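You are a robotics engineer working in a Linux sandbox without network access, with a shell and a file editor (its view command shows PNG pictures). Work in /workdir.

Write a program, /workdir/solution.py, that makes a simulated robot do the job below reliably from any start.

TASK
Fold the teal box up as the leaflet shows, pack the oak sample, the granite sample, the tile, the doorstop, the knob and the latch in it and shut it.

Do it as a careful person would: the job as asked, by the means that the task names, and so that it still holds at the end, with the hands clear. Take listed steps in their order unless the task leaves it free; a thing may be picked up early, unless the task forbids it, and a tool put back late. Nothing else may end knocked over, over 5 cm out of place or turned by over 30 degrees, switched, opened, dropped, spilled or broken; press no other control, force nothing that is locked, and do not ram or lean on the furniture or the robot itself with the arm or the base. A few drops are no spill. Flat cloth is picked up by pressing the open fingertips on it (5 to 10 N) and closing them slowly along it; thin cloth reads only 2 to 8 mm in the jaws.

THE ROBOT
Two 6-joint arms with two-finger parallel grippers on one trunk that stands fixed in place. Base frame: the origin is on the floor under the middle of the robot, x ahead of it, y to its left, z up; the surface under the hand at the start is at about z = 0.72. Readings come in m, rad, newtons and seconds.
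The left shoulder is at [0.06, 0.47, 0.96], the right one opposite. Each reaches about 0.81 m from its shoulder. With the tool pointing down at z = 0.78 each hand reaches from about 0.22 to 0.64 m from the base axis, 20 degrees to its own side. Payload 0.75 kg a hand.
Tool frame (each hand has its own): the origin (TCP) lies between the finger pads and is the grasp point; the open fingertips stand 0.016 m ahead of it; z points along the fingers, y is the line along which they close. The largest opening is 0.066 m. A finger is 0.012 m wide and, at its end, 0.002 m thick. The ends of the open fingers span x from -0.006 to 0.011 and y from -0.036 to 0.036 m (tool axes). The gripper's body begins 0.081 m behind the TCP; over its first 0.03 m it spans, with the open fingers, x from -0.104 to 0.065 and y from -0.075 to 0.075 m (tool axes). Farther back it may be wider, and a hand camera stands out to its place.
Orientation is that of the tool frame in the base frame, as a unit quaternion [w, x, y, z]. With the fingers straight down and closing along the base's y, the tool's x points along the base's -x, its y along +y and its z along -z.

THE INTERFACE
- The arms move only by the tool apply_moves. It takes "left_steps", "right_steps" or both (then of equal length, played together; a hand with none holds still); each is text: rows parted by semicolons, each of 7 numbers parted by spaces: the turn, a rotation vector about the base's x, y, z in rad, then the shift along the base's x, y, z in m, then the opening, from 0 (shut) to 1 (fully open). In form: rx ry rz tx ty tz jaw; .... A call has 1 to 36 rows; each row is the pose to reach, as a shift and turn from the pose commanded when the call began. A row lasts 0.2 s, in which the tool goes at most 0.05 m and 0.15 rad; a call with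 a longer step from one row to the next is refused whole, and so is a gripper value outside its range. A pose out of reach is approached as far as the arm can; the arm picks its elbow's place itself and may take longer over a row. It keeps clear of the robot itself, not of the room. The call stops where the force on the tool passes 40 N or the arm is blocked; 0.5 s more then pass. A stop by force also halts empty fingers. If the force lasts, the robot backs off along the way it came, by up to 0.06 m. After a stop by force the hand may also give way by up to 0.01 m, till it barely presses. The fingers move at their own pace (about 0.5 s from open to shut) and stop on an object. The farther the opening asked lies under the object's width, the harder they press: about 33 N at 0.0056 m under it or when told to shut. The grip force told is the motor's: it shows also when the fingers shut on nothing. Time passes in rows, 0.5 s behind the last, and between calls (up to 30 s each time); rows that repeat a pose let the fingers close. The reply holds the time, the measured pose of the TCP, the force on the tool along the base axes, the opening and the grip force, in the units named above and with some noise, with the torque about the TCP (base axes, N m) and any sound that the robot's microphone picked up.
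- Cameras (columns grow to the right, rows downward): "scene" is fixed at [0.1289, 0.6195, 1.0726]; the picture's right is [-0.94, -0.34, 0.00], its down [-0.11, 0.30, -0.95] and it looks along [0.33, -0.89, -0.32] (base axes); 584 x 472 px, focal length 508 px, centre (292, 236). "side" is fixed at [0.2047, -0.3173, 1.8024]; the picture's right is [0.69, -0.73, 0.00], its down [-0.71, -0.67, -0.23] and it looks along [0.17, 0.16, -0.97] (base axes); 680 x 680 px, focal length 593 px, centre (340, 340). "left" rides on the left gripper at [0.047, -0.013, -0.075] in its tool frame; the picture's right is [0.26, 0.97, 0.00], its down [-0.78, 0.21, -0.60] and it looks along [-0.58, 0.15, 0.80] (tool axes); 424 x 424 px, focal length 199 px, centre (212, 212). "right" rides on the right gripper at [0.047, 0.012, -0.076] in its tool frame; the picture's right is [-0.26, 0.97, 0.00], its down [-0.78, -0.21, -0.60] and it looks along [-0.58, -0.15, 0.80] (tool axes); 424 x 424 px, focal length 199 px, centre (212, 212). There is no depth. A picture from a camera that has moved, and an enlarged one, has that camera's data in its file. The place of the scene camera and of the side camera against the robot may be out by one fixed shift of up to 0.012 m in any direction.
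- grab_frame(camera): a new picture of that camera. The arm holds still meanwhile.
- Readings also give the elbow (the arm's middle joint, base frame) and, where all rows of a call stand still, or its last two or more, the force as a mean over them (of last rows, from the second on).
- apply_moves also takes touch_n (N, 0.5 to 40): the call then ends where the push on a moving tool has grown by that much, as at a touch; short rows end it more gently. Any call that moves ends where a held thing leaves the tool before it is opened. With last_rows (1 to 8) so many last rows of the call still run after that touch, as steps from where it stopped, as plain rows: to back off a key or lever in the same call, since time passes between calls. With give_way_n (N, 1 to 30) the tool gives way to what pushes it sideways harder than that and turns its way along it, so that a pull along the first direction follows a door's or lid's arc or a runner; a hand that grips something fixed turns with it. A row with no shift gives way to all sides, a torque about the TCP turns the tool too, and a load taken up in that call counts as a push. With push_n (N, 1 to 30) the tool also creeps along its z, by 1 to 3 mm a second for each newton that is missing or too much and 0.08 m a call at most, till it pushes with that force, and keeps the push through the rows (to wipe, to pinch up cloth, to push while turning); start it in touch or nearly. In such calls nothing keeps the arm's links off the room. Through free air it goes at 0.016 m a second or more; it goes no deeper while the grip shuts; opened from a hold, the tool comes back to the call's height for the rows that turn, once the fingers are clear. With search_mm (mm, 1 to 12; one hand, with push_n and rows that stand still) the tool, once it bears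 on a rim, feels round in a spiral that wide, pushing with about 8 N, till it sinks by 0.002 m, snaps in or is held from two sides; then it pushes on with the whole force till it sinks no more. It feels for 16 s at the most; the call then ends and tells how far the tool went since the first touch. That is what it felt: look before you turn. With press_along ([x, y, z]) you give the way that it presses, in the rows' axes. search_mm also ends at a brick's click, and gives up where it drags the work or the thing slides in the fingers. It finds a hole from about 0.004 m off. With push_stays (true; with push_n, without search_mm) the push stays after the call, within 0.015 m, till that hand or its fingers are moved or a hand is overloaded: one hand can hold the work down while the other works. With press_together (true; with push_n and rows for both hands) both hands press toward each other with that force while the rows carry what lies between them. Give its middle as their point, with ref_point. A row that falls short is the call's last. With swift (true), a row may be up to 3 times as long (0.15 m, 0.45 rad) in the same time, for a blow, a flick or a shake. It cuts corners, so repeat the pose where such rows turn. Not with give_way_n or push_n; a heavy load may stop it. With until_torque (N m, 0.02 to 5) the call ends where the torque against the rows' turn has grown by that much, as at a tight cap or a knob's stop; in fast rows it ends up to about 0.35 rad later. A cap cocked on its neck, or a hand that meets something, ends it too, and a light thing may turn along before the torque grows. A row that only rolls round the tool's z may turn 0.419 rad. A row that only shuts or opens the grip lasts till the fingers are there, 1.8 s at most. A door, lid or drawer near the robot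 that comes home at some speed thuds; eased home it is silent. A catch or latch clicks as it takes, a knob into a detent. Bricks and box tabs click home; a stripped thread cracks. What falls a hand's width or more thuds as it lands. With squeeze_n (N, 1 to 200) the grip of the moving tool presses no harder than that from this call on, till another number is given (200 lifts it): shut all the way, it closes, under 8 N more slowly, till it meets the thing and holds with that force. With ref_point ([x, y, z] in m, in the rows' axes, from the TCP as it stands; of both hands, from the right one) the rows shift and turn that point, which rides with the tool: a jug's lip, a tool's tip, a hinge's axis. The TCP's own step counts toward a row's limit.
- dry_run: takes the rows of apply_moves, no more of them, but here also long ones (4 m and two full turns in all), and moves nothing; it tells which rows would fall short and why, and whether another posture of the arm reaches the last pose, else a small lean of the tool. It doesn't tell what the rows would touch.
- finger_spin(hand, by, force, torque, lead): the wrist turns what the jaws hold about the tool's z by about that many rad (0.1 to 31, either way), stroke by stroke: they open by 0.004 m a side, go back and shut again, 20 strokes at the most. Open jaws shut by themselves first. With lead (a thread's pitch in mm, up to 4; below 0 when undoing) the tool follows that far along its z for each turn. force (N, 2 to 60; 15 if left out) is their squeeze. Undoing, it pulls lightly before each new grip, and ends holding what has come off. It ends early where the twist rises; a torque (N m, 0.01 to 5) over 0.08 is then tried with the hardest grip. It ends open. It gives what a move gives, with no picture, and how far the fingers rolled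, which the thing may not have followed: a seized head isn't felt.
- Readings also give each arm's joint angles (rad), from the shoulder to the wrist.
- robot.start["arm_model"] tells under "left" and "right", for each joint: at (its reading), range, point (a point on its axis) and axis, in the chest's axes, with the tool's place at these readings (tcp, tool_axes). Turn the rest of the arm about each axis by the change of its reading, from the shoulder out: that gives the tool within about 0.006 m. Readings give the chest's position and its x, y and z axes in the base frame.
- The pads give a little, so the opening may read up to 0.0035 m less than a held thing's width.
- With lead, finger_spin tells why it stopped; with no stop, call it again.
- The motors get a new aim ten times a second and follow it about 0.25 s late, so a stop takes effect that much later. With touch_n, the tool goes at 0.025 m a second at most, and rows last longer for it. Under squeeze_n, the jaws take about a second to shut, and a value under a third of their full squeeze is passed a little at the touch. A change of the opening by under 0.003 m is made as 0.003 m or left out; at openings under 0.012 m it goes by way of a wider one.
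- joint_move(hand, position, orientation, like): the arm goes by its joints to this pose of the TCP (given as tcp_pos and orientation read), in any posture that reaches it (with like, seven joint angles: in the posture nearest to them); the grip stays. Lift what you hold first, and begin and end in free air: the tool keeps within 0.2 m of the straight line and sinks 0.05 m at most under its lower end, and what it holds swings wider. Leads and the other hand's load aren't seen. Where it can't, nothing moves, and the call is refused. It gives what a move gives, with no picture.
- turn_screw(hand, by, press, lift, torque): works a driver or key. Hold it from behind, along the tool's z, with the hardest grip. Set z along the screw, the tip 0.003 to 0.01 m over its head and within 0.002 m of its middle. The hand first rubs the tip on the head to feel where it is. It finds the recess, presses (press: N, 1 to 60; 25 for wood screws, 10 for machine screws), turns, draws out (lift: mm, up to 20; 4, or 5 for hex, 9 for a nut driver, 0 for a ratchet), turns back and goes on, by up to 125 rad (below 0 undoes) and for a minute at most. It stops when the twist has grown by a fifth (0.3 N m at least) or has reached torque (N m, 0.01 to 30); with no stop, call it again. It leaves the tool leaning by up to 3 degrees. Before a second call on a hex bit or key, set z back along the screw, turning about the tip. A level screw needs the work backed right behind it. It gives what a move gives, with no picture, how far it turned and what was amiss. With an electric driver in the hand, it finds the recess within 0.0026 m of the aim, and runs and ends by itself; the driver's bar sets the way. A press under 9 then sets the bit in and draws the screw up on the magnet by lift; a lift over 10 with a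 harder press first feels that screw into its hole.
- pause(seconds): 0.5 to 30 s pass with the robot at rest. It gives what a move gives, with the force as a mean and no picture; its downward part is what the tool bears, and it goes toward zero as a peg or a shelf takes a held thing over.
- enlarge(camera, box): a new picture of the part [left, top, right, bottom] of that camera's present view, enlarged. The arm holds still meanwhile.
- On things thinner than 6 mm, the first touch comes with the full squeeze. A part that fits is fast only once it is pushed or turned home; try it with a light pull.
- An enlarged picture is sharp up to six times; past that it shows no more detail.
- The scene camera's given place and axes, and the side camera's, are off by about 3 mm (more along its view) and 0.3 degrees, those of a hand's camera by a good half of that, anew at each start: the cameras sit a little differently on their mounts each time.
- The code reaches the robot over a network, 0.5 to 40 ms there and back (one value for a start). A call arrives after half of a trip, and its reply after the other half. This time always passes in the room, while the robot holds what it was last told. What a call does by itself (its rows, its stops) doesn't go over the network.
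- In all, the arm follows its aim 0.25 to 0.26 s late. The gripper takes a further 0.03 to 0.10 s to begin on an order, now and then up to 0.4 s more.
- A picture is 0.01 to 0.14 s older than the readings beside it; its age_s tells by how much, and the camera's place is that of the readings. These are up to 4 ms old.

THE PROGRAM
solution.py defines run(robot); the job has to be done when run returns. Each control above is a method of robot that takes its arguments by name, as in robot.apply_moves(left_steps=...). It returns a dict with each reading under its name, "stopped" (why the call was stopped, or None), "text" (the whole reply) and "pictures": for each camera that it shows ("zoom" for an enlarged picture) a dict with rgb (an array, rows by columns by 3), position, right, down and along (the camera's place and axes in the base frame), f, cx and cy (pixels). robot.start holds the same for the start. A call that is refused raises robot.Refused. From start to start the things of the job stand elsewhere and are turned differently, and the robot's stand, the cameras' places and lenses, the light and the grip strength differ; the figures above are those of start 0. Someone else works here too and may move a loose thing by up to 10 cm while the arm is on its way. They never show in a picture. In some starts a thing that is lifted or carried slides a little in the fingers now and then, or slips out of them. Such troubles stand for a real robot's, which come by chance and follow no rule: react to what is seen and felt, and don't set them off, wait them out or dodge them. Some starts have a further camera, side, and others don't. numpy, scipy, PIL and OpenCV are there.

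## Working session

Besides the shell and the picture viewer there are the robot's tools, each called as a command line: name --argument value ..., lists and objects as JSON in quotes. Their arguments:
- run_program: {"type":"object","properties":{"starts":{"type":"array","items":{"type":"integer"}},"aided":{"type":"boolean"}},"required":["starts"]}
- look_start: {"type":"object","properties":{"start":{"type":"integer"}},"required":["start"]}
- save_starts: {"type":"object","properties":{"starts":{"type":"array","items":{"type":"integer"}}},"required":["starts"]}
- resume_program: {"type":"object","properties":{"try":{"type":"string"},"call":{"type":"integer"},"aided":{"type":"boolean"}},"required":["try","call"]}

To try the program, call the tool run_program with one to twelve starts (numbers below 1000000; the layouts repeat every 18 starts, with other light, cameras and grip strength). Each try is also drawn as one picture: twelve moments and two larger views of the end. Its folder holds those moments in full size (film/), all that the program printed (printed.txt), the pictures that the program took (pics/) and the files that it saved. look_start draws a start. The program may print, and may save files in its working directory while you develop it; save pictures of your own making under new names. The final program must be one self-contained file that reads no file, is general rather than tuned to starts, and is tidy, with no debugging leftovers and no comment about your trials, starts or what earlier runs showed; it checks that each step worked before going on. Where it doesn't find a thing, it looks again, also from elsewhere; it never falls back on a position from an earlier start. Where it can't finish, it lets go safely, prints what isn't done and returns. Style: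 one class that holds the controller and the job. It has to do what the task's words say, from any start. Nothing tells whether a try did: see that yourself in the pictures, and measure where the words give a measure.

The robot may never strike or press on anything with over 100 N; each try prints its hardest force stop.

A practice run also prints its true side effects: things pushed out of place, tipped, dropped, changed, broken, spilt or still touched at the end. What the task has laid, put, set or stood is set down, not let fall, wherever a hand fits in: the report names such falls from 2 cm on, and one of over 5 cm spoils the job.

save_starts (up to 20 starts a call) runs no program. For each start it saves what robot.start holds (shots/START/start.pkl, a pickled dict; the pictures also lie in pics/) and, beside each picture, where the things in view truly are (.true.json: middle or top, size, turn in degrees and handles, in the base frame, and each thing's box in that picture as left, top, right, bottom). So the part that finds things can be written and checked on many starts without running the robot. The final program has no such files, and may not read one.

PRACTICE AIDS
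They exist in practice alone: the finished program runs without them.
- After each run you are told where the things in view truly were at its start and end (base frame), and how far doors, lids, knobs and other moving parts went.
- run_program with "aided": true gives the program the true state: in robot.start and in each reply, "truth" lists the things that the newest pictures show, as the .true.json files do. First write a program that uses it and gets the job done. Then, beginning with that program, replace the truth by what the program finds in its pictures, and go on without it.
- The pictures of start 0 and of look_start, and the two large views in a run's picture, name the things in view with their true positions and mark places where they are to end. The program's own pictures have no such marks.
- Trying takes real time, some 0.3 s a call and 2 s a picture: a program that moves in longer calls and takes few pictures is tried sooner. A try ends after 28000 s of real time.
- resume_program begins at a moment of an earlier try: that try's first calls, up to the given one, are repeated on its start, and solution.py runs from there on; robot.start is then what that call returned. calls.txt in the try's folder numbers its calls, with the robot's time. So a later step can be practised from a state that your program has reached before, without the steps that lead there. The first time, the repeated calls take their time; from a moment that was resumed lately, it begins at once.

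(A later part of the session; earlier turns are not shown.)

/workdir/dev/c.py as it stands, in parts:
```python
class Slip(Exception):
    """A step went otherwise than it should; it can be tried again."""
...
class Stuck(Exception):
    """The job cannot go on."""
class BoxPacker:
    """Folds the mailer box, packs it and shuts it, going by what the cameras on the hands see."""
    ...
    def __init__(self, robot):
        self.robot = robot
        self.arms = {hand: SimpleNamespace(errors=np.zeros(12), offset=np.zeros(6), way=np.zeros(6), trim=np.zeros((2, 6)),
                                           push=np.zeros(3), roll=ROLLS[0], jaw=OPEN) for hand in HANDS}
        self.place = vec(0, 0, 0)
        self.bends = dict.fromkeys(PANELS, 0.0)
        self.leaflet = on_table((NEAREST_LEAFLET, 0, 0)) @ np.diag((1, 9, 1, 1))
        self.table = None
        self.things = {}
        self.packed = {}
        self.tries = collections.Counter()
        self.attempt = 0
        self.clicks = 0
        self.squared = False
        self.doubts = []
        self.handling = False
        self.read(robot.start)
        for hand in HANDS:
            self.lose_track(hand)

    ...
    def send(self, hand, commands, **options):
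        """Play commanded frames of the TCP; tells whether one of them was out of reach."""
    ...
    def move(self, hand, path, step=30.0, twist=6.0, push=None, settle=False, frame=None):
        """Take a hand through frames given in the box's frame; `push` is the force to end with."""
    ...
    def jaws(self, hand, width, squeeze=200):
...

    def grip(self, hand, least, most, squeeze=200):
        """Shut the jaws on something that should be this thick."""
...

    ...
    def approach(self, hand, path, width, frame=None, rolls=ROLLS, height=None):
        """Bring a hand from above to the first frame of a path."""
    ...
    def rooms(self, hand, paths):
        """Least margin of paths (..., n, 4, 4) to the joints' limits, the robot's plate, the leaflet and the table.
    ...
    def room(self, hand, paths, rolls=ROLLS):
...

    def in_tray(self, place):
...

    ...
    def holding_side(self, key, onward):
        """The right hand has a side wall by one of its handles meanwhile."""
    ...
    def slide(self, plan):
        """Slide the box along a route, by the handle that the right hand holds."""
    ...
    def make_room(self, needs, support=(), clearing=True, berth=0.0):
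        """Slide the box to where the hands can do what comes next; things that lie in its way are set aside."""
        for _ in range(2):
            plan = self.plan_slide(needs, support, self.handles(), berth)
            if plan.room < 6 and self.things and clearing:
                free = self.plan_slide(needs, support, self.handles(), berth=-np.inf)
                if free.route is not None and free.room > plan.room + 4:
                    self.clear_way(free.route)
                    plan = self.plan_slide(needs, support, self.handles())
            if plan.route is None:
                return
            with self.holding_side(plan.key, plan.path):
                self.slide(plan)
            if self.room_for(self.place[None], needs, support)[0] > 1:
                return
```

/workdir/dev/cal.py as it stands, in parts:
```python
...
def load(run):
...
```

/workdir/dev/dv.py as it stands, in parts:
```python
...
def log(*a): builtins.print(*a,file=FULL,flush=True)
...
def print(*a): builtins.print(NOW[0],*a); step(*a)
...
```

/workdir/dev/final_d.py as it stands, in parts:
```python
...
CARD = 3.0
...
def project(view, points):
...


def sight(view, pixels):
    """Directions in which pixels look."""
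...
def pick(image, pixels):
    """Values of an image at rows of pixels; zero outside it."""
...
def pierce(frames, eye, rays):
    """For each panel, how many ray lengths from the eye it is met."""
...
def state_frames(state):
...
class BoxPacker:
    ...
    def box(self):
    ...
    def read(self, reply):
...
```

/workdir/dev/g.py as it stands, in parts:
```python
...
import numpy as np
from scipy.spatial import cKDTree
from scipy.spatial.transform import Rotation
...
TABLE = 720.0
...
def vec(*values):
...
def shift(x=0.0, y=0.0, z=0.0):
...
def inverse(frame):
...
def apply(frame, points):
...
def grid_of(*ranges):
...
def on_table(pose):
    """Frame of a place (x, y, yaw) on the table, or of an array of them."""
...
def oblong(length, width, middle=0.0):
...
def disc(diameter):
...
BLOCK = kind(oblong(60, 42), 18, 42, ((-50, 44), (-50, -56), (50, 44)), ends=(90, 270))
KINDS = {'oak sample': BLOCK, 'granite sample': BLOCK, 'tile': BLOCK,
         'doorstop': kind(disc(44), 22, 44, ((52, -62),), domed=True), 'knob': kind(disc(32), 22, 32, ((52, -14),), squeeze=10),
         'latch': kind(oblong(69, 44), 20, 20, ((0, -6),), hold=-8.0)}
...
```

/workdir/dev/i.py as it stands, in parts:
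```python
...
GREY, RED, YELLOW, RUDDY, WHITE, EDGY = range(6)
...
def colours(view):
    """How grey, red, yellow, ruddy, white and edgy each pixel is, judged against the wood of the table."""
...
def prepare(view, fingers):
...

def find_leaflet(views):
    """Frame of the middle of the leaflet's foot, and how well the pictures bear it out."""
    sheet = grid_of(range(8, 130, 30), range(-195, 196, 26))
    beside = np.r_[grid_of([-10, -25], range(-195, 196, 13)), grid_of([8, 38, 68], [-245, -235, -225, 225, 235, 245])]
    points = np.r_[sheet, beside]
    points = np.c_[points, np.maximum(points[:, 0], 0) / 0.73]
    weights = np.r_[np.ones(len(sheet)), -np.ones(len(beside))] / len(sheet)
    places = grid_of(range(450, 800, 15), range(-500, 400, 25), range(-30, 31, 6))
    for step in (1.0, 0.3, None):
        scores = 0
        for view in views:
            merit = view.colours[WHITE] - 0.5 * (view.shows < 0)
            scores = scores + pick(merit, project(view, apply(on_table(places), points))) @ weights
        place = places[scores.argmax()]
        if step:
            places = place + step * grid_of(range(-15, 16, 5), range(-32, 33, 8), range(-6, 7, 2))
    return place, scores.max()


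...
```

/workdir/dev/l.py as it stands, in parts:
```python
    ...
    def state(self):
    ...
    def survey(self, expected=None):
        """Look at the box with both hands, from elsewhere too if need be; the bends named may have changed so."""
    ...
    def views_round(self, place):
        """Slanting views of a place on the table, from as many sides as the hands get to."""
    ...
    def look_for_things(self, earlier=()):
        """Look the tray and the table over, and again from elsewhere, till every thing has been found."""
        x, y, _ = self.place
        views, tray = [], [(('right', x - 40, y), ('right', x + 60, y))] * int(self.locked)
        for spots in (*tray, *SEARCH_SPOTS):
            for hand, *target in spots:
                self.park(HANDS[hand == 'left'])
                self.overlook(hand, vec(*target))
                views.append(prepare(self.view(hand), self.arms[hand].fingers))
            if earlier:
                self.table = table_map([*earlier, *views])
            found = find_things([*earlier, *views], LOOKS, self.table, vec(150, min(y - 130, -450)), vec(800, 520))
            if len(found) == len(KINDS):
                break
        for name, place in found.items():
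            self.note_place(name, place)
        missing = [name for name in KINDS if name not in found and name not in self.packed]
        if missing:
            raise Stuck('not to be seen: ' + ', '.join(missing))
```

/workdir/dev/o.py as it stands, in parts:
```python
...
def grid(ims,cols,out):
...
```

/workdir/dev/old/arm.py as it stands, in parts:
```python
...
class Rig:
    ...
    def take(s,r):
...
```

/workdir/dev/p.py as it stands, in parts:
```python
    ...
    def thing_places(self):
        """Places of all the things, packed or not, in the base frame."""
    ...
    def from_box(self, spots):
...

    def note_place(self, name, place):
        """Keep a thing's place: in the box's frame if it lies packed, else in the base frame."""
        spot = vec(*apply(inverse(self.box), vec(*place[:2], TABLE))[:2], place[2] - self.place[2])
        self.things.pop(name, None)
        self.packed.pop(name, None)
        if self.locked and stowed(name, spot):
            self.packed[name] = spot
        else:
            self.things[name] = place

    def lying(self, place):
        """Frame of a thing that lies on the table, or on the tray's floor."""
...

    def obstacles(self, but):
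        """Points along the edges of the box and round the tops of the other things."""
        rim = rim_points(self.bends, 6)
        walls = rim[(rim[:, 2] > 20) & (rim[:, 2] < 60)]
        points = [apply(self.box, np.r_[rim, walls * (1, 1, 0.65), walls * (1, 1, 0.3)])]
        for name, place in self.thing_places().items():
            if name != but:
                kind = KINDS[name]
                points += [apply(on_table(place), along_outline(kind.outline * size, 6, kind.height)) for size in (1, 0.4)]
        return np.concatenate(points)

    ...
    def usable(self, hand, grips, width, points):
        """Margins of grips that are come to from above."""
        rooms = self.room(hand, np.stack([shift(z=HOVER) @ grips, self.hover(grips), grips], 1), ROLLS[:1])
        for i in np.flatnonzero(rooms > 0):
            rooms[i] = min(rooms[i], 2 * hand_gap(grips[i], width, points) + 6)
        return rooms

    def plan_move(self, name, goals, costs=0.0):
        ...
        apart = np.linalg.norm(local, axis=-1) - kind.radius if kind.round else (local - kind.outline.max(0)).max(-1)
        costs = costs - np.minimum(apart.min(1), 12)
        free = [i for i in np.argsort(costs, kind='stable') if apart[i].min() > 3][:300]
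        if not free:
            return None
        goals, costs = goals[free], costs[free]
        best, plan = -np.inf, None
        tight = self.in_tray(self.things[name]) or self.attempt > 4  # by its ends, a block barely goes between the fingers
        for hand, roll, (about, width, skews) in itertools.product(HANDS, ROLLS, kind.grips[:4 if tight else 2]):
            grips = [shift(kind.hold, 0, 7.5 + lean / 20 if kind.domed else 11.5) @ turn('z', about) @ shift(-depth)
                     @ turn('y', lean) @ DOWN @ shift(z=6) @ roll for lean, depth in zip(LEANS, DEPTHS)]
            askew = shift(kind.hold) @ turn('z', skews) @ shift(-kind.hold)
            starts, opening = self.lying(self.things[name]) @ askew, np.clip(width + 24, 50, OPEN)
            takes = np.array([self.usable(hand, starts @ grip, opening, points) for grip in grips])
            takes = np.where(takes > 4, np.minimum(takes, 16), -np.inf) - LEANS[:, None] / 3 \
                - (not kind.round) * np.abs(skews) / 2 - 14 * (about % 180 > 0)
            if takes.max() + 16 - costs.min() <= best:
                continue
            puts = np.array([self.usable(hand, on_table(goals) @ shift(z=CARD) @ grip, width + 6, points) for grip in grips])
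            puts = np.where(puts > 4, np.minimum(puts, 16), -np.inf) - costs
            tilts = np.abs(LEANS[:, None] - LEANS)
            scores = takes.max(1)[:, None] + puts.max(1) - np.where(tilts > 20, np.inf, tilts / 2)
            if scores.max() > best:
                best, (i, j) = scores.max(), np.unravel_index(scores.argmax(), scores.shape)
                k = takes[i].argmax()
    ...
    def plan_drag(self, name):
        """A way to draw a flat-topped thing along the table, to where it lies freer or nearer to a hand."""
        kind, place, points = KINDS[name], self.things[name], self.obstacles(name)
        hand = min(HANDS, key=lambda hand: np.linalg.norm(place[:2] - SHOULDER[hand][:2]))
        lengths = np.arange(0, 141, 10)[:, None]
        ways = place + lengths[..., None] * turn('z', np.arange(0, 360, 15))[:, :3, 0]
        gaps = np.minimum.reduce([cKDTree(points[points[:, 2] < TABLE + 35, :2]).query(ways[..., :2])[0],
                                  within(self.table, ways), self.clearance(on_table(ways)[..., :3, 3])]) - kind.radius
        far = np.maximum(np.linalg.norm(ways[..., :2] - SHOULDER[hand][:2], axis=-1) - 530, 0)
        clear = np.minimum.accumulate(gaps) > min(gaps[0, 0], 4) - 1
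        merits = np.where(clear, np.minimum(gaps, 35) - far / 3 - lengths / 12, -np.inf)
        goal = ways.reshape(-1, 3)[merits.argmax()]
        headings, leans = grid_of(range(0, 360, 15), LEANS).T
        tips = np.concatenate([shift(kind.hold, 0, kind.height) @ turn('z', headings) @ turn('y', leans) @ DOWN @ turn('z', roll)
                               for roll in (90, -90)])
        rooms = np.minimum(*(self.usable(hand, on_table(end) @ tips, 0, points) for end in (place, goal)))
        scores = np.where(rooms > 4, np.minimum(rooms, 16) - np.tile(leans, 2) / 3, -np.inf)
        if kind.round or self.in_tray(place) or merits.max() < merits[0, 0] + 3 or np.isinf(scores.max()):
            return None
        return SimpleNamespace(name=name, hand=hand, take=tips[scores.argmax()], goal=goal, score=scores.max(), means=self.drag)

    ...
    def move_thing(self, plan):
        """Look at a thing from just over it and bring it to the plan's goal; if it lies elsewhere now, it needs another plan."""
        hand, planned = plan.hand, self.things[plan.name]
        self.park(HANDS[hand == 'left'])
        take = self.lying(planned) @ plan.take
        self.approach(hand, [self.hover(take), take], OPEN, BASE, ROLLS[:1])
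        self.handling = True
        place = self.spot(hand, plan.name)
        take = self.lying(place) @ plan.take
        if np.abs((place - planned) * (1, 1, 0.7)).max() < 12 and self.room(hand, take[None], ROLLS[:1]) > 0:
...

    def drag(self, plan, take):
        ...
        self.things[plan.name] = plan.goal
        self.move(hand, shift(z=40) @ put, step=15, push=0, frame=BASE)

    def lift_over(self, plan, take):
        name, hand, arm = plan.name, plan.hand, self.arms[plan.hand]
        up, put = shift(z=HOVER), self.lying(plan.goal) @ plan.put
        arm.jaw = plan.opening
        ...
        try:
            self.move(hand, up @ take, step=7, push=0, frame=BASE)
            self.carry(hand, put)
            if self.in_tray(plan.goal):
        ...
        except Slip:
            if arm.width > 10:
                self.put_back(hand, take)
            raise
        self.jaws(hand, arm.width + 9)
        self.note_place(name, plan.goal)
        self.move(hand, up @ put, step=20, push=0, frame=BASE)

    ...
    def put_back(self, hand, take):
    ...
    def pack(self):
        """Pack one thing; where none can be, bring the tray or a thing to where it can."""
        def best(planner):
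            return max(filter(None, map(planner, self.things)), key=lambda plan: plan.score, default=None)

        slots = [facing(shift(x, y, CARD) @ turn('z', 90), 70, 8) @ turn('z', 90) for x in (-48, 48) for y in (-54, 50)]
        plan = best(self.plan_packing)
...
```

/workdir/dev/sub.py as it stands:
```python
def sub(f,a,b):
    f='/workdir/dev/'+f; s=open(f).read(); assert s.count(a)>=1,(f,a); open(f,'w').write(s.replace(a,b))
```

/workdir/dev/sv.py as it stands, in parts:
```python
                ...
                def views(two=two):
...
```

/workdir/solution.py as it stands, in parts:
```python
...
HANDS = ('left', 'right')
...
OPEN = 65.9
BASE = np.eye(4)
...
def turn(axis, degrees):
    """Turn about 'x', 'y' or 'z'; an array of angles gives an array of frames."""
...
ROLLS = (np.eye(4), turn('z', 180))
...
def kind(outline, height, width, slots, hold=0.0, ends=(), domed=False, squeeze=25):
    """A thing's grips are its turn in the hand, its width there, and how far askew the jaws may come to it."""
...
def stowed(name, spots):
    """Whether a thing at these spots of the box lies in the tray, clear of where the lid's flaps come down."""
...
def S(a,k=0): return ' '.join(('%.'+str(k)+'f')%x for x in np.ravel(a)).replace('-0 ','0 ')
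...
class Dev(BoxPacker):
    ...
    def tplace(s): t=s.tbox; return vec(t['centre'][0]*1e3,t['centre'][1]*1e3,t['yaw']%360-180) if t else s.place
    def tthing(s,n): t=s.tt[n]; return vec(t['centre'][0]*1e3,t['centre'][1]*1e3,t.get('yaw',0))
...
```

resume_program --try "099_start150" --call 417 --aided true

```text
start 150: the program ran to its end; ended at 1203 s after 223 calls; force stops 0; side effects: sb granite was dropped, not set down; sb oak was dropped, not set down; sb latch was dropped, not set down; sb stop was dropped, not set down; sb knob was dropped, not set down; oak sample was let fall 8 cm into its place; picture: runs/106_start150/film.png
truly, at the start (base frame, m): teal box middle [0.447, -0.156, 0.721], turned -170.0 degrees; oak sample middle [0.268, 0.173, 0.729], turned -67.0 degrees; teal box inside top [0.447, -0.158, 0.723], turned -170.0 degrees; granite sample middle [0.565, 0.218, 0.729], turned -100.0 degrees; tile middle [0.437, 0.289, 0.729], turned 39.0 degrees; doorstop middle [0.36, 0.123, 0.731], turned -65.0 degrees; knob middle [0.588, 0.107, 0.731], turned -72.0 degrees; latch middle [0.464, 0.148, 0.73], turned 172.0 degrees; teal box right front ear middle [0.306, -0.051, 0.721], turned to -0.0 degrees (shut 90.0, open 0.0); teal box front wall middle [0.425, -0.032, 0.721], turned to -0.0 degrees (shut 90.0, open 0.0); teal box wall top middle [0.421, -0.004, 0.721], turned to -0.0 degrees (shut 90.0, open 0.0); teal box right side middle [0.327, -0.177, 0.721], turned to 0.0 degrees (shut 90.0, open 0.0); teal box inner wall middle [0.416, 0.023, 0.721], turned to 0.0 degrees (shut 90.0, open 0.0); teal box left front ear middle [0.544, -0.01, 0.721], turned to -0.0 degrees (shut 90.0, open 0.0); teal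 box left side middle [0.566, -0.136, 0.721], turned to 0.0 degrees (shut 90.0, open 0.0); teal box right back ear middle [0.349, -0.301, 0.721], turned to 0.0 degrees (shut 90.0, open 0.0)
truly, at the end (base frame, m): teal box middle [0.348, -0.042, 0.721], turned -172.0 degrees; oak sample middle [0.354, -0.095, 0.732], turned 95.0 degrees; teal box inside top [0.348, -0.044, 0.723], turned -172.0 degrees; granite sample middle [0.303, -0.103, 0.732], turned -83.0 degrees; tile middle [0.294, -0.004, 0.732], turned 96.0 degrees; doorstop middle [0.385, 0.034, 0.744], turned -78.0 degrees; knob middle [0.423, -0.001, 0.734], turned -42.0 degrees; latch middle [0.362, -0.025, 0.733], turned -82.0 degrees; teal box right lid wing middle [0.269, -0.295, 0.776], turned to 0.3 degrees (shut 90.0, open 0.0); teal box lid middle [0.379, -0.277, 0.775], turned to -2.0 degrees (shut 90.0, open 0.0); teal box right back ear middle [0.292, -0.149, 0.746], turned to 89.7 degrees (shut 90.0, open 0.0); teal box back wall middle [0.364, -0.165, 0.731], turned to 22.7 degrees (shut 90.0, open 0.0); teal box lid flap middle [0.394, -0.385, 0.816], turned to 0.0 degrees (shut 90.0, open 0.0); teal box right side middle [0.252, -0.055, 0.746], turned to 89.2 degrees (shut 90.0, open 0.0); teal box left back ear middle [0.43, -0.13, 0.746], turned to 89.8 degrees (shut 90.0, open 0.0); teal box left lid wing middle [0.49, -0.266, 0.776], turned to 0.4 degrees (shut 90.0, open 0.0)
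truly, parts that move: teal box right front ear turns from 90 (shut) to 0 (open) degrees: -0 at the start, -6.3 to 157.6 on the way, 89.6 at the end; teal box front wall turns from 90 (shut) to 0 (open) degrees: -0 at the start, -0.4 to 90.5 on the way, 89.4 at the end; teal box wall top turns from 90 (shut) to 0 (open) degrees: -0 at the start, -0.2 to 103.9 on the way, 89.3 at the end; teal box right side turns from 90 (shut) to 0 (open) degrees: 0 at the start, -0.1 to 138.7 on the way, 89.2 at the end; teal box inner wall turns from 90 (shut) to 0 (open) degrees: 0 at the start, 0 to 110.7 on the way, 89.8 at the end; teal box left front ear turns from 90 (shut) to 0 (open) degrees: -0 at the start, -8.8 to 158.1 on the way, 89.6 at the end; teal box left side turns from 90 (shut) to 0 (open) degrees: 0 at the start, -0.2 to 139.5 on the way, 89.1 at the end; teal box right back ear turns from 90 (shut) to 0 (open) degrees: 0 at the start, -6.9 to 156.6 on the way, 89.7 at the end
0 knob 79 31 -49 z 14 tilt 0 off 5 4
0 latch 16 15 -90 z 13 tilt 0 off 8 5
0 granite sample -53 -54 -91 z 12 tilt 0 off 3 6
0 doorstop 47 70 -86 z 24 tilt 95 off 64 5
0 oak sample -1 -53 87 z 12 tilt 0 off 3 6
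0 END calls 640 t 0 cpu 10 {'oak ': '-1 -53 12', 'gran': '-53 -54 12', 'tile': '-48 45 12', 'door': '47 70 24', 'knob': '80 30 14', 'latc': '16 15 13'} front 89 back 23 lid -2 tuck 0 w+ 0 w- 0
```

```bash
cd /workdir/dev && python3 - <<'EOF'
from sub import sub
sub('g.py','from scipy.spatial import cKDTree','from scipy.spatial import ConvexHull, cKDTree')
sub('i.py','''def find_leaflet(views):''','''def body(layer, outline, *levels, count=240):
    """A convex body of one colour, whose outline has these sizes at these heights, and points spread over its skin."""
    corners = np.concatenate([np.insert(outline * size, 2, height, 1) for size, height in levels])
    hull = ConvexHull(corners)
    a, b, c = triangles = corners[hull.simplices.T]
    faces = np.searchsorted(np.cumsum(np.linalg.norm(np.cross(b - a, c - a), axis=1)) / 2,
                            (np.arange(count) + 0.5) / count * hull.area)
    skin = np.einsum('nk,knj->nj', np.random.default_rng(0).dirichlet((1, 1, 1), count), triangles[:, faces])
    return SimpleNamespace(layer=layer, corners=corners, skin=skin, normals=hull.equations[faces, :3],
                           middle=(corners.min(0) + corners.max(0)) / 2)


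BODIES = {**{name: body(layer, BLOCK.outline, (1, 0), (1, 18))
             for name, layer in (('oak sample', RUDDY), ('granite sample', GREY), ('tile', RED))},
          'doorstop': body(GREY, disc(44), (1, 0), (1, 6), (0.8, 15), (0.35, 21)),
          'knob': body(YELLOW, disc(32), (0.7, 0), (1, 14), (0.6, 21)),
          'latch': body(GREY, oblong(56, 20, -7), (1, 0), (1, 20))}


def weigh_pixels(view, name, panels, others):
    """Note how much each pixel speaks for a thing that lies somewhere before the box, the table and the other things."""
    layer, pixels = BODIES[name].layer, np.argwhere(np.ones(view.shows.shape))[:, ::-1]
    depth = pierce(panels, view.camera[:3, 3], sight(view, pixels)).min(0).reshape(view.shows.shape)
    view.depth = np.minimum(depth, 9999).astype(np.float32)
    own, hidden = cv2.morphologyEx(view.colours[layer], cv2.MORPH_OPEN, np.ones((3, 3))), view.fingers.astype(np.uint8)
    for other, frame in others.items():
        outline = cv2.convexHull(project(view, apply(frame, BODIES[other].corners)).round().astype(np.int32))
        for thickness in (cv2.FILLED, 6):
            cv2.drawContours(hidden, [outline], 0, 1, thickness)
            if layer in (RUDDY, BODIES[other].layer):
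                cv2.drawContours(own, [outline], 0, 0, thickness)
    before_box = cv2.dilate(view.depth, np.ones((7, 7))) < 9999
    view.weights = np.select([view.fingers, view.shows > 0, own > 0.5, hidden > 0, before_box],
                             [0, -1, 1, 0, 0.6], -0.15 if layer == RUDDY else -0.7).astype(np.float32)


def find_fallen(views, name, panels, others, around):
    """Likeness and frame of a thing near a place, where it may lie any way up, on the others or against the box."""
    def likenesses(frames):
        points, total = apply(frames, shape.skin - shape.middle), 0
        for view in views:
            eyes = apply(inverse(frames), view.camera[:3, 3])
            pixels, depths = project(view, points), (points - view.camera[:3, 3]) @ view.camera[:3, 2]
            shown = np.maximum(eyes @ shape.normals.T, 0) / np.linalg.norm(eyes, axis=1, keepdims=True)
            total += 4 * (shown * pick(view.weights, pixels) * (depths < pick(view.depth, pixels) + 5)).mean(1) / len(views)
        return total - np.maximum(TABLE - points[..., 2].min(1), 0) / 50

    shape, chance = BODIES[name], np.random.default_rng(0)
    for view in views:
        weigh_pixels(view, name, panels, others)
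    cells = vec(*around[:2], TABLE) + grid_of(range(-160, 161, 8), range(-160, 161, 8), range(10, 65, 9))
    votes = sum(pick(cv2.blur(view.weights, (15, 15)), project(view, cells[None]))[0] for view in views)
    best = np.array([shift(*cell) for cell in cells[np.argsort(-votes)[:60]]])
    for size in (2, 0.7, 0.5, 0.35, 0.25, 0.15, 0.1, 0.05):
        frames = np.repeat(best, 40, 0)
        frames[:, :3, 3] += chance.normal(0, 8 * min(size, 0.5), (len(frames), 3))
        frames[:, :3, :3] @= Rotation.from_rotvec(chance.normal(0, size, (len(frames), 3))).as_matrix()
        frames = np.r_[best, frames]
        scores = likenesses(frames)
        best = frames[np.argsort(-scores)[:60]]
    return scores.max(), best[0] @ shift(*-shape.middle)


def find_leaflet(views):''')
EOF
cat > t40.py <<'EOF'
exec(open('/workdir/dev/o.py').read())
ims=[]
for f in [f for a in sys.argv[1:] for f in sorted(glob.glob('/workdir/runs/%s*/drops.pkl'%a))]:
    for d in pickle.load(open(f,'rb')):
        n=d['name']; views=[]
        for v in d['views']:
            v=SimpleNamespace(**v); v.image=v.image.astype('float32'); views.append(prepare(v,v.fingers))
        others={k:(on_table(p)@shift(z=3) if np.ndim(p)==1 else p) for k,p in d['others'].items() if k!=n}
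        t0=time.time(); sc,F=find_fallen(views,n,state_frames(d['state']),others,d['at']); t=d['tt'][n]
        c=apply(F,vec(0,0,KINDS[n].height/2)); tilt=np.degrees(np.arccos(F[2,2])); yaw=np.degrees(np.arctan2(F[1,0],F[0,0]))
        print('%-6s %.2f err'%(n[:5],sc),c-1e3*np.array(t['centre']),'boxerr',(d['state'][:2]-d['tplace'][:2]),'tilt %.0f/%.0f yaw %.0f'%(tilt,t['tilt'],(yaw-t['yaw']+90)%180-90),'%.1fs'%(time.time()-t0))
        for v in views[::2][:2]+views[-1:]:
            im=cv2.resize(v.image.astype('u1'),None,fx=2,fy=2); P=(project(v,apply(F,BODIES[n].corners))+.5)*2
            cv2.polylines(im,[cv2.convexHull(P.astype('int32'))],True,(255,255,0),1); x,y=P.mean(0).astype(int)
            ims.append(np.pad(im,((300,300),(300,300),(0,0)))[y+210:y+390,x+210:x+390])
grid(ims,6,'/tmp/a.png')
EOF
python3 t40.py 105 106
```

```text
knob   0.97 err [-8.9 -2.5  4.6] boxerr [-10.4  -1.7] tilt 144/0 yaw -41 2.6s
tile   0.95 err [-9.1 -1.3  2.6] boxerr [-9.4 -2.4] tilt 173/0 yaw -2 2.3s
doors  0.77 err [-11.4  -4.3  -3.7] boxerr [-9.6 -2.6] tilt 159/0 yaw -48 2.6s
knob   1.01 err [-2.3  0.3  2.1] boxerr [-0.4  2.2] tilt 142/0 yaw 72 2.0s
latch  0.85 err [-162.   -11.6   67.6] boxerr [-1.8  2.1] tilt 84/0 yaw -4 2.4s
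grani  0.93 err [-3.3 -1.2  2.1] boxerr [-0.8  2.2] tilt 171/0 yaw -1 2.5s
doors  0.72 err [-191.8  -16.6   28.9] boxerr [-1.3  2.2] tilt 43/95 yaw -87 2.3s
oak s  0.72 err [-2.1  1.   0.2] boxerr [-1.2  2.2] tilt 176/0 yaw -0 3.0s
```

View /tmp/a.png

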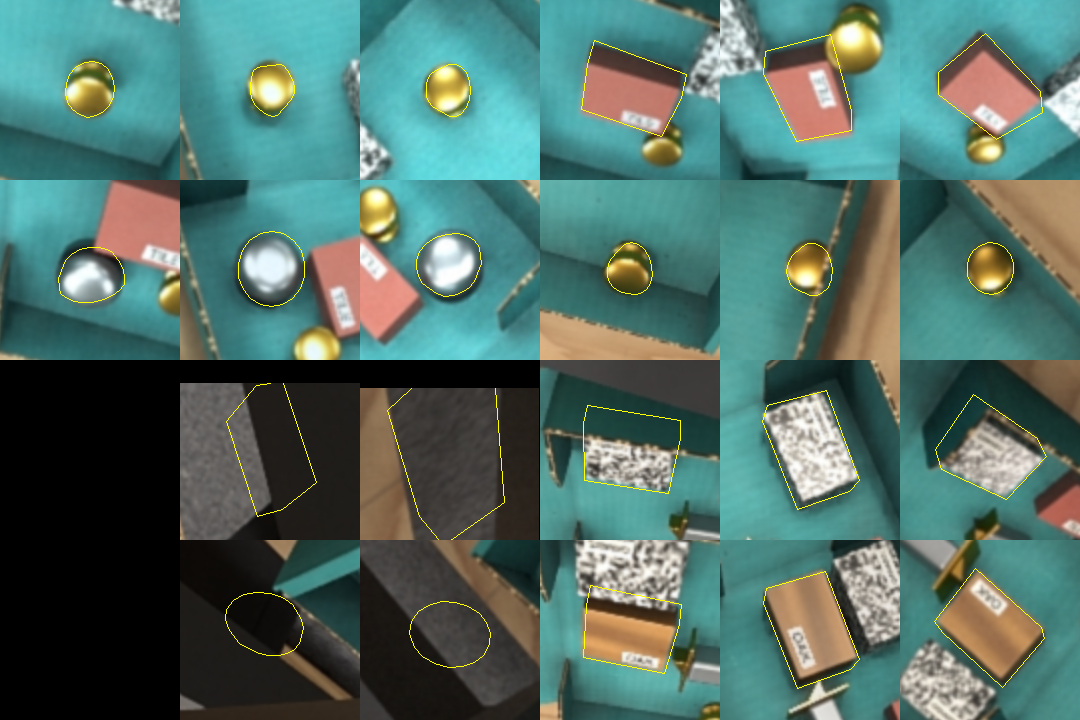

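```bash
cd /workdir/dev && python3 - <<'EOF'
from sub import sub
sub('i.py','''    view.weights = np.select([view.fingers, view.shows > 0, own > 0.5, hidden > 0, before_box],
                             [0, -1, 1, 0, 0.6], -0.15 if layer == RUDDY else -0.7).astype(np.float32)''',
'''    cases = view.fingers, view.shows > 0, (view.known < 1) & ~before_box, own > 0.5, hidden > 0, before_box
    view.weights = np.select(cases, (0, -1, -0.1, 1, 0, 0.6), -0.15 if layer == RUDDY else -0.7).astype(np.float32)''')
sub('i.py','''        return total - np.maximum(TABLE - points[..., 2].min(1), 0) / 50
''','''        lowest_point = points[..., 2].min(1) - TABLE - CARD / 2
        return total - np.maximum(-lowest_point / 40, lowest_point / 300) - 0.05 * np.sqrt(np.abs(1 - frames[:, 2, 2]))
''')
EOF
python3 t40.py 105 106
```

```text
knob   0.93 err [-9.1 -1.7  4.6] boxerr [-10.4  -1.7] tilt 5/0 yaw 3 2.7s
tile   0.91 err [-8.7 -2.   1.4] boxerr [-9.4 -2.4] tilt 7/0 yaw -3 2.3s
doors  0.74 err [-9.1 -0.1  5.5] boxerr [-9.6 -2.6] tilt 25/0 yaw 61 2.4s
knob   0.98 err [-2.1 -0.3  2.3] boxerr [-0.4  2.2] tilt 6/0 yaw 19 2.0s
latch  0.52 err [-3.4 10.2  2.5] boxerr [-1.8  2.1] tilt 50/0 yaw 4 2.6s
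grani  0.92 err [-2.1 -1.1  2.7] boxerr [-0.8  2.2] tilt 10/0 yaw -1 2.7s
doors  0.26 err [-97.  -33.9  -5.8] boxerr [-1.3  2.2] tilt 19/95 yaw 48 2.3s
oak s  0.70 err [-2.1  1.4  1.4] boxerr [-1.2  2.2] tilt 4/0 yaw -1 3.2s
```

```bash
cd /workdir/dev && cat > t41.py <<'EOF'
"""t41 run:index ...: all views of these samples with their weights"""
exec(open('/workdir/dev/o.py').read())
rows=[]
for a in sys.argv[1:]:
    r,i=a.split(':'); d=pickle.load(open(glob.glob('/workdir/runs/%s*/drops.pkl'%r)[0],'rb'))[int(i)]
    n=d['name']; views=[]
    for v in d['views']:
        v=SimpleNamespace(**v); v.image=v.image.astype('float32'); views.append(prepare(v,v.fingers))
    others={k:(on_table(p)@shift(z=3) if np.ndim(p)==1 else p) for k,p in d['others'].items() if k!=n}
    sc,F=find_fallen(views,n,state_frames(d['state']),others,d['at']); a,b=[],[]
    for v in views:
        x,y=((project(v,1e3*np.array(d['tt'][n]['centre']))+.5)*2).astype(int)
        for im,out in ((v.image.astype('u1'),a),(cv2.cvtColor((127+127*v.weights).astype('u1'),cv2.COLOR_GRAY2RGB),b)):
            im=cv2.resize(im,None,fx=2,fy=2); P=(project(v,apply(F,BODIES[n].corners))+.5)*2
            cv2.polylines(im,[cv2.convexHull(P.astype('int32'))],True,(255,0,0),1)
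            out.append(np.pad(im,((400,400),(400,400),(0,0)))[y+320:y+480,x+320:x+480])
    rows+=a+[a[0]*0]*(6-len(a))+b+[a[0]*0]*(6-len(a))
grid(rows,6,'/tmp/a.png')
EOF
python3 t41.py 105:2 106:1 106:3
```

```text
(no output)
```

View /tmp/a.png

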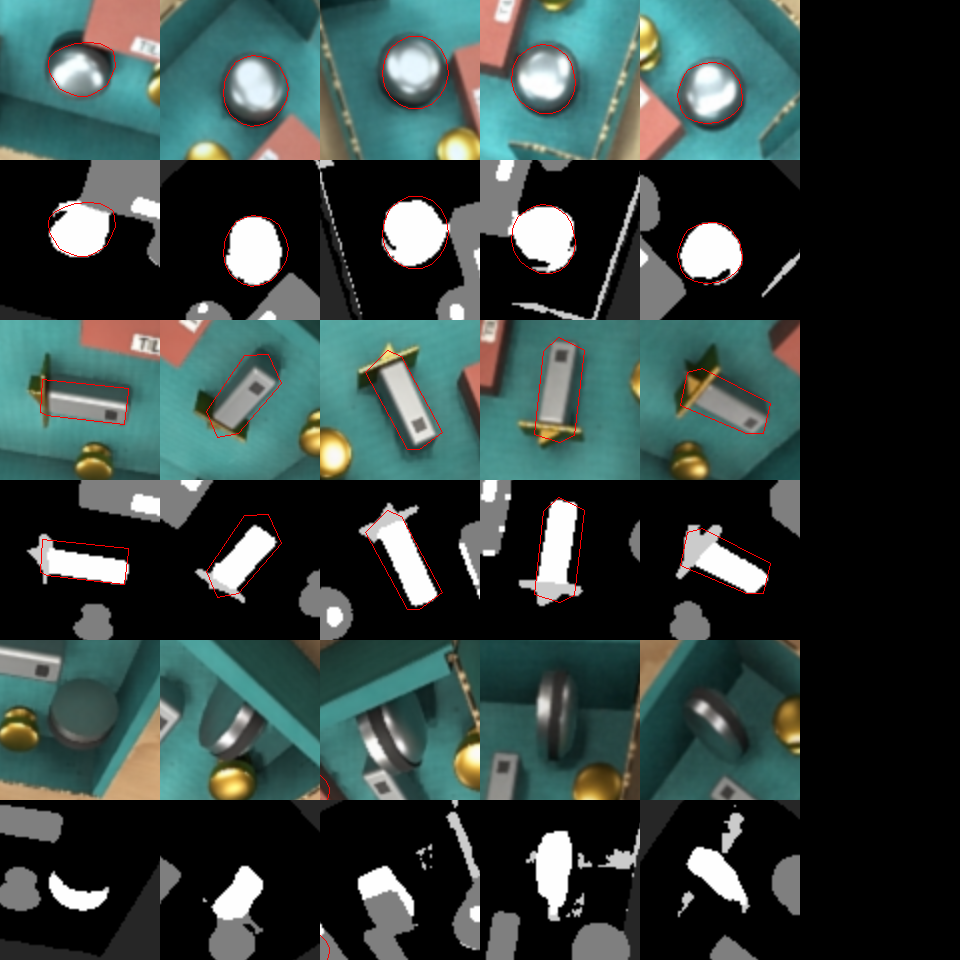

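```bash
cd /workdir/dev && python3 - <<'EOF'
from sub import sub
sub('i.py','''    cases = view.fingers, view.shows > 0, (view.known < 1) & ~before_box, own > 0.5, hidden > 0, before_box
''','''    tint = np.log((view.image[..., 1] + 5) / (view.image[..., 0] + 5))
    card = tint > 0.7 * np.median(np.r_[tint[view.shows > 0], 0.7])  # metal mirrors the card, but paler
    cases = view.fingers, card, (view.known < 1) & ~before_box, own > 0.5, hidden > 0, before_box
''')
EOF
python3 t40.py 105 106; python3 t41.py 105:2 106:1 106:3
```

```text
knob   1.01 err [-9.  -2.5  3.9] boxerr [-10.4  -1.7] tilt 3/0 yaw 7 4.7s
tile   0.97 err [-9.1 -1.2  2.6] boxerr [-9.4 -2.4] tilt 6/0 yaw -0 3.2s
doors  1.01 err [-8.8 -1.2  5.2] boxerr [-9.6 -2.6] tilt 15/0 yaw -75 3.5s
knob   1.01 err [-1.6 -0.2  1.6] boxerr [-0.4  2.2] tilt 7/0 yaw 28 2.3s
latch  0.77 err [-3.9  9.2  2.7] boxerr [-1.8  2.1] tilt 58/0 yaw 1 2.2s
grani  1.01 err [-2.5 -0.8  2. ] boxerr [-0.8  2.2] tilt 5/0 yaw -1 2.7s
doors  0.39 err [-9.2 -0.7  2.8] boxerr [-1.3  2.2] tilt 68/95 yaw 50 2.5s
oak s  0.74 err [-1.5  1.3  2.1] boxerr [-1.2  2.2] tilt 4/0 yaw 0 2.9s
```

View /tmp/a.png

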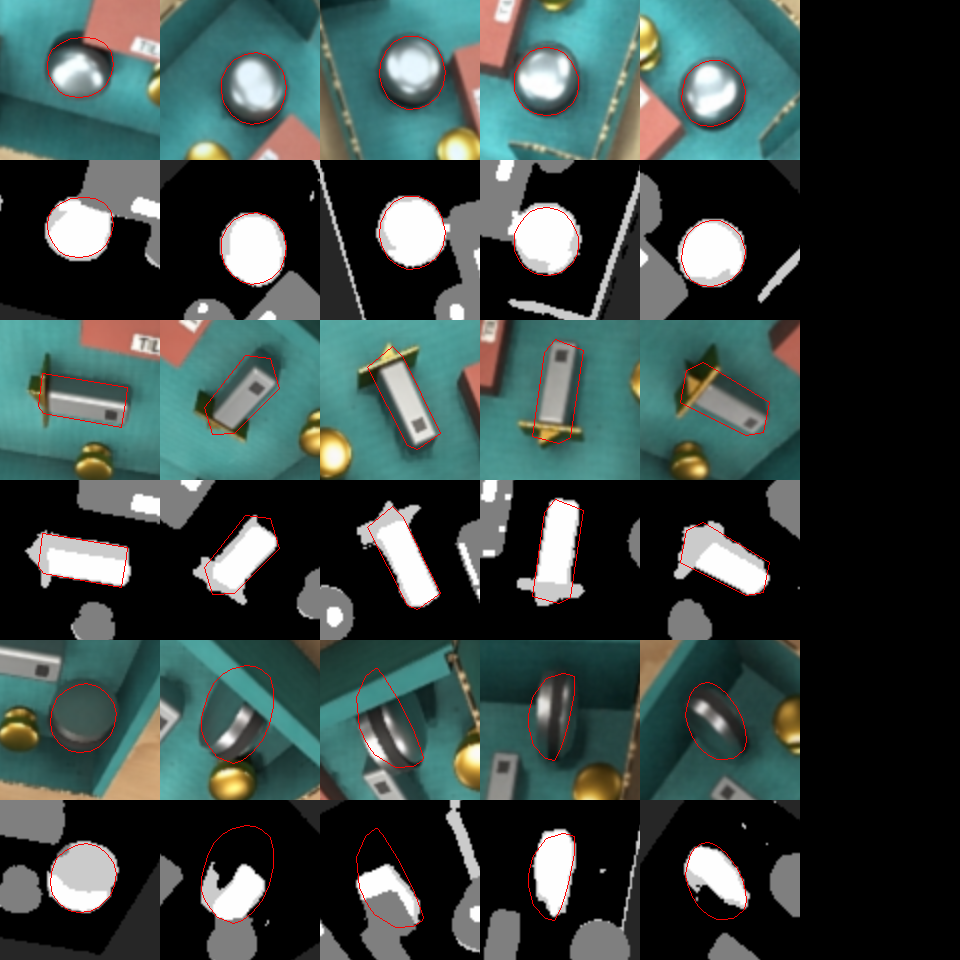

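```bash
cd /workdir/dev && python3 - <<'EOF'
from sub import sub
sub('i.py','''          'doorstop': body(GREY, disc(44), (1, 0), (1, 6), (0.8, 15), (0.35, 21)),
          'knob': body(YELLOW, disc(32), (0.7, 0), (1, 14), (0.6, 21)),
          'latch': body(GREY, oblong(56, 20, -7), (1, 0), (1, 20))}''',
'''          'doorstop': body(GREY, disc(45), (1, 0), (1, 12), (0.8, 19), (0.4, 23)),
          'knob': body(YELLOW, disc(31), (0.4, -1), (0.85, 5), (1, 13), (0.85, 21), (0.4, 27)),
          'latch': body(GREY, oblong(58, 23, -4), ((1, 0.42), 0), (1, 7), (1, 16), ((1, 0.42), 23))}''')
sub('i.py','''body(layer, BLOCK.outline, (1, 0), (1, 18))''','''body(layer, oblong(61, 43), (1, 0), (1, 20))''')
sub('c.py','''        self.packed = {}
''','''        self.packed = {}
        self.unset = set()  # things that were lifted and not set down again
        self.tilts = {}  # for things that do not lie flat, their frame against that of a flat one
''')
sub('c.py','''            with self.holding_side(plan.key, plan.path):
                self.slide(plan)
''','''            riding = {name: self.to_box(place) for name, place in self.things.items() if self.in_tray(place)}
            with self.holding_side(plan.key, plan.path):
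                self.slide(plan)
            self.things.update({name: self.from_box(spot) for name, spot in riding.items()})
''')
sub('l.py','''        missing = [name for name in KINDS if name not in found and name not in self.packed]
        if missing:
            raise Stuck('not to be seen: ' + ', '.join(missing))
''','''        missing = [name for name in KINDS if name not in self.thing_places()]
        for name, place in self.things.items():
            crowded = np.linalg.norm(self.obstacles(name)[:, :2] - place[:2], axis=1).min() < KINDS[name].radius
            if name not in found or name in self.unset and (crowded or self.in_tray(place)):
                if not self.look_round(name, name in found):
                    missing.append(name)
        if missing:
            raise Stuck('not to be seen: ' + ', '.join(missing))

    def look_round(self, name, seems_flat):
        """Find out from all sides how a thing lies near its last known place; tells whether it is there."""
        others = {other: self.resting(other) for other in self.thing_places() if other != name}
        known, centre, views = self.things[name], vec(0, 0, KINDS[name].height / 2), []
        middle = apply(self.lying(known), centre)
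        for _ in range(2):
            around = middle
            views += self.views_round(around)
            score, frame = find_fallen(views, name, state_frames(self.state()), others, around)
            middle = apply(frame, centre)
            if np.linalg.norm(middle - around) < 75:
                break
        x, y, z = middle - apply(self.lying(known), centre)
        if score < 0.28 or seems_flat and np.hypot(x, y) < 14 and z < 5:
            return seems_flat
        self.things[name] = vec(*middle[:2], np.degrees(np.arctan2(frame[1, 0], frame[0, 0])))
        self.tilts[name] = inverse(self.lying(self.things[name])) @ frame
        return True
''')
sub('p.py','''    def note_place(self, name, place):
        """Keep a thing's place: in the box's frame if it lies packed, else in the base frame."""
        spot = vec(*apply(inverse(self.box), vec(*place[:2], TABLE))[:2], place[2] - self.place[2])
        self.things.pop(name, None)
        self.packed.pop(name, None)
        if self.locked and stowed(name, spot):
            self.packed[name] = spot
''','''    def to_box(self, place):
        return vec(*apply(inverse(self.box), vec(*place[:2], TABLE))[:2], place[2] - self.place[2])

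    def note_place(self, name, place):
        """Keep a thing's place: in the box's frame if it lies packed, else in the base frame."""
        for record in (self.things, self.packed, self.tilts):
            record.pop(name, None)
        if self.locked and stowed(name, self.to_box(place)) and name not in self.unset:
            self.packed[name] = self.to_box(place)
''')
sub('p.py','''    def obstacles(self, but):''','''    def resting(self, name):
        return self.lying(self.thing_places()[name]) @ self.tilts.get(name, BASE)

    def obstacles(self, but):''')
sub('p.py','''        for i in np.flatnonzero(rooms > 0):
''','''        rooms[grips[:, 2, 3] - np.abs(grips[:, 2, 1]) * width / 2 < TABLE] = -np.inf
        for i in np.flatnonzero(rooms > 0):
''')
sub('p.py','''        for hand, roll, (about, width, skews) in itertools.product(HANDS, ROLLS, kind.grips[:4 if tight else 2]):
''','''        faces = [self.tilts[name] @ flip @ shift(z=up) for flip in (BASE, shift(z=kind.height) @ turn('x', 180))
                 for up in (-1, 4)] if name in self.tilts else [BASE]
        for hand, roll, (about, width, skews), narrow in itertools.product(
                HANDS, ROLLS, kind.grips[:4 if tight else 2], range(1 + (name in self.unset))):
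''')
sub('p.py','''            askew = shift(kind.hold) @ turn('z', skews) @ shift(-kind.hold)
            starts, opening = self.lying(self.things[name]) @ askew, np.clip(width + 24, 50, OPEN)
''','''            askew = np.concatenate([face @ shift(kind.hold) @ turn('z', skews) @ shift(-kind.hold) for face in faces])
            starts, opening = self.lying(self.things[name]) @ askew, min(width + 13 if narrow else max(width + 24, 50), OPEN)
''')
sub('p.py','''                - (not kind.round) * np.abs(skews) / 2 - 14 * (about % 180 > 0)
''','''                - (not kind.round) * np.tile(np.abs(skews), len(faces)) / 2 - 14 * (about % 180 > 0) - 7 * narrow \\
                - 15 * np.abs((starts @ grips[0])[:, 2, 1])
''')
sub('p.py','''        """A way to draw a flat-topped thing along the table, to where it lies freer or nearer to a hand."""''',
'''        """A way to draw a thing along by its top, to where it lies freer or nearer to a hand."""''')
sub('p.py','''        goal = ways.reshape(-1, 3)[merits.argmax()]
''','''        normal, top = self.resting(name)[:3, 2], kind.height
        if name in self.tilts:
            skin = apply(self.tilts[name], BODIES[name].skin)
            top = skin[np.argsort(np.hypot(skin[:, 0] - kind.hold, skin[:, 1]))[:14], 2].max() - 4
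        if abs(normal[2]) < 0.5:  # one that stands on its edge is drawn over sideways
            merits = np.where(lengths == 30, gaps + 2 * np.abs((ways - place) @ normal), -np.inf)
        goal = ways.reshape(-1, 3)[merits.argmax()]
''')
sub('p.py','''shift(kind.hold, 0, kind.height) @ turn('z', headings)''','''shift(kind.hold, 0, top) @ turn('z', headings)''')
sub('p.py','''        if kind.round or self.in_tray(place) or merits.max()''','''        if kind.round and name not in self.unset or merits.max()''')
sub('p.py','''        place = self.spot(hand, plan.name)
''','''        place = planned if plan.name in self.tilts else self.spot(hand, plan.name)
''')
sub('p.py','''        self.move(hand, shift(z=40) @ put, step=15, push=0, frame=BASE)
''','''        self.move(hand, shift(z=40) @ put, step=15, push=0, frame=BASE)
        if plan.name in self.unset or plan.name in self.tilts:
            self.survey()
            self.look_for_things()
''')
sub('p.py','''        try:
            self.move(hand, up @ take, step=7''','''        self.unset.add(name)
        try:
            self.move(hand, up @ take, step=7''')
sub('p.py','''            if arm.width > 10:
                self.put_back(hand, take)
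            raise
        self.jaws(hand, arm.width + 9)
''','''            if self.jaws(hand, 0, KINDS[name].squeeze) > 10:
                self.put_back(hand, take)
            else:
                self.note_place(name, vec(*self.hand(hand)[:2, 3], 0))
            raise
        self.jaws(hand, arm.width + 9)
        self.unset.remove(name)
''')
sub('p.py','''        """Pack one thing; where none can be, bring the tray or a thing to where it can."""
        def best(planner):
            return max(filter(None, map(planner, self.things)), key=lambda plan: plan.score, default=None)

''','''        """Pack one thing, first one that has fallen into the tray; else bring the tray or a thing to where it can be."""
        def best(planner):
            return max(filter(None, map(planner, fallen or self.things)), key=lambda plan: plan.score, default=None)

        fallen = [name for name, place in self.things.items() if name in self.unset and self.in_tray(place)]
        if fallen and self.attempt > 7:
            print('The %s cannot be taken up from where it fell.' % fallen[0])
            self.unset.remove(fallen[0])
            return self.note_place(fallen[0], self.things[fallen[0]])
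''')
EOF
cat > x_drop.py <<'EOF'
DUMP=[]; DONE=collections.Counter(); ff0=find_fallen; ME=[]
def find_fallen(views,n,panels,others,around):
    s=ME[0]; sc,F=ff0(views,n,panels,others,around); t=s.tt[n]; p=s.tthing(n); c=apply(F,vec(0,0,KINDS[n].height/2))-1e3*vec(*t['centre']); c[:2]-=(s.place-s.tplace())[:2]
    DUMP.append(dict(name=n,views=[{k:(x.astype('float16') if k=='image' else x) for k,x in v.__dict__.items() if k in('image','shows','camera','f','centre','fingers')} for v in views],state=s.state(),others=others,at=around,tt={k:dict(v) for k,v in s.tt.items()},tplace=s.tplace()))
    pickle.dump(DUMP,open('drops.pkl','wb'))
    print('#%d'%(len(DUMP)-1),n[:4],'at',S(apply(inverse(on_table(s.tplace())),1e3*vec(*t['centre']))),'tilt %.0f/%.0f'%(np.degrees(np.arccos(F[2,2])),t['tilt']),'%.2f err'%sc,S(c)); return sc,F
def carry(s,hand,grip):
    ME[:]=[s]
    if not s.in_tray(grip[:3,3]) or DONE[s.name]>=(0,0,1,1,2,2)[len(s.packed)]: return BoxPacker.carry(s,hand,grip)
    DONE[s.name]+=1; arm=s.arms[hand]; s.tries['pack',(),len(s.packed)]=1
    for _ in range(20):
        d=apply(s.box,vec(DICE.uniform(-85,100),DICE.uniform(-70,110),0))-grip[:3,3]
        g=shift(d[0],d[1],DICE.uniform(88,105))@grip@turn('x',DICE.uniform(-8,8))@turn('y',DICE.uniform(-8,8))@turn('z',DICE.uniform(-35,35))
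        if s.room(hand,g[None],ROLLS[:1])>0: break
    s.approach(hand,[g],0,BASE,ROLLS[:1],height=92); arm.jaw=OPEN; s.send(hand,[arm.command]); raise Slip('drop')
def lift_over(s,plan,take):
    s.name=plan.name; s.line+=' LIFT %s%s o%.0f lean%.0f sc%.0f'%(plan.name[:4],'*'*(plan.name in s.tilts),plan.opening,np.degrees(np.arccos(-take[2,2])),plan.score); BoxPacker.lift_over(s,plan,take)
def drag(s,plan,take):
    print('drag',plan.name[:4],S(s.to_box(s.things[plan.name])[:2]),'>',S(s.to_box(plan.goal)[:2])); BoxPacker.drag(s,plan,take)
Dev.carry=carry; Dev.lift_over=lift_over; Dev.drag=drag; print0=print
def print(*a): (step if a[0].endswith(': drop') else print0)(*a)
EOF
python3 t40.py 105 106 | cut -c1-90; ./mk dev bend_wing 099_start150 417 && cat x_drop.py >> ../solution.py
```

```text
knob   0.96 err [-9.3 -2.5  3.1] boxerr [-10.4  -1.7] tilt 4/0 yaw -90 2.6s
tile   0.90 err [-8.7 -2.2  0.8] boxerr [-9.4 -2.4] tilt 5/0 yaw -2 3.2s
doors  0.86 err [-9.7 -1.4  4. ] boxerr [-9.6 -2.6] tilt 17/0 yaw -2 2.4s
knob   0.95 err [-2.  -0.4  0.7] boxerr [-0.4  2.2] tilt 11/0 yaw -83 2.0s
latch  0.77 err [-2.6 -1.9 -0.2] boxerr [-1.8  2.1] tilt 24/0 yaw 1 2.0s
grani  0.94 err [-2.8 -0.9  0.5] boxerr [-0.8  2.2] tilt 5/0 yaw -1 2.7s
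doors  0.30 err [0.1 2.4 1.8] boxerr [-1.3  2.2] tilt 74/95 yaw 1 2.7s
oak s  0.69 err [-2.   2.1 -0.4] boxerr [-1.2  2.2] tilt 1/0 yaw 0 3.7s
```

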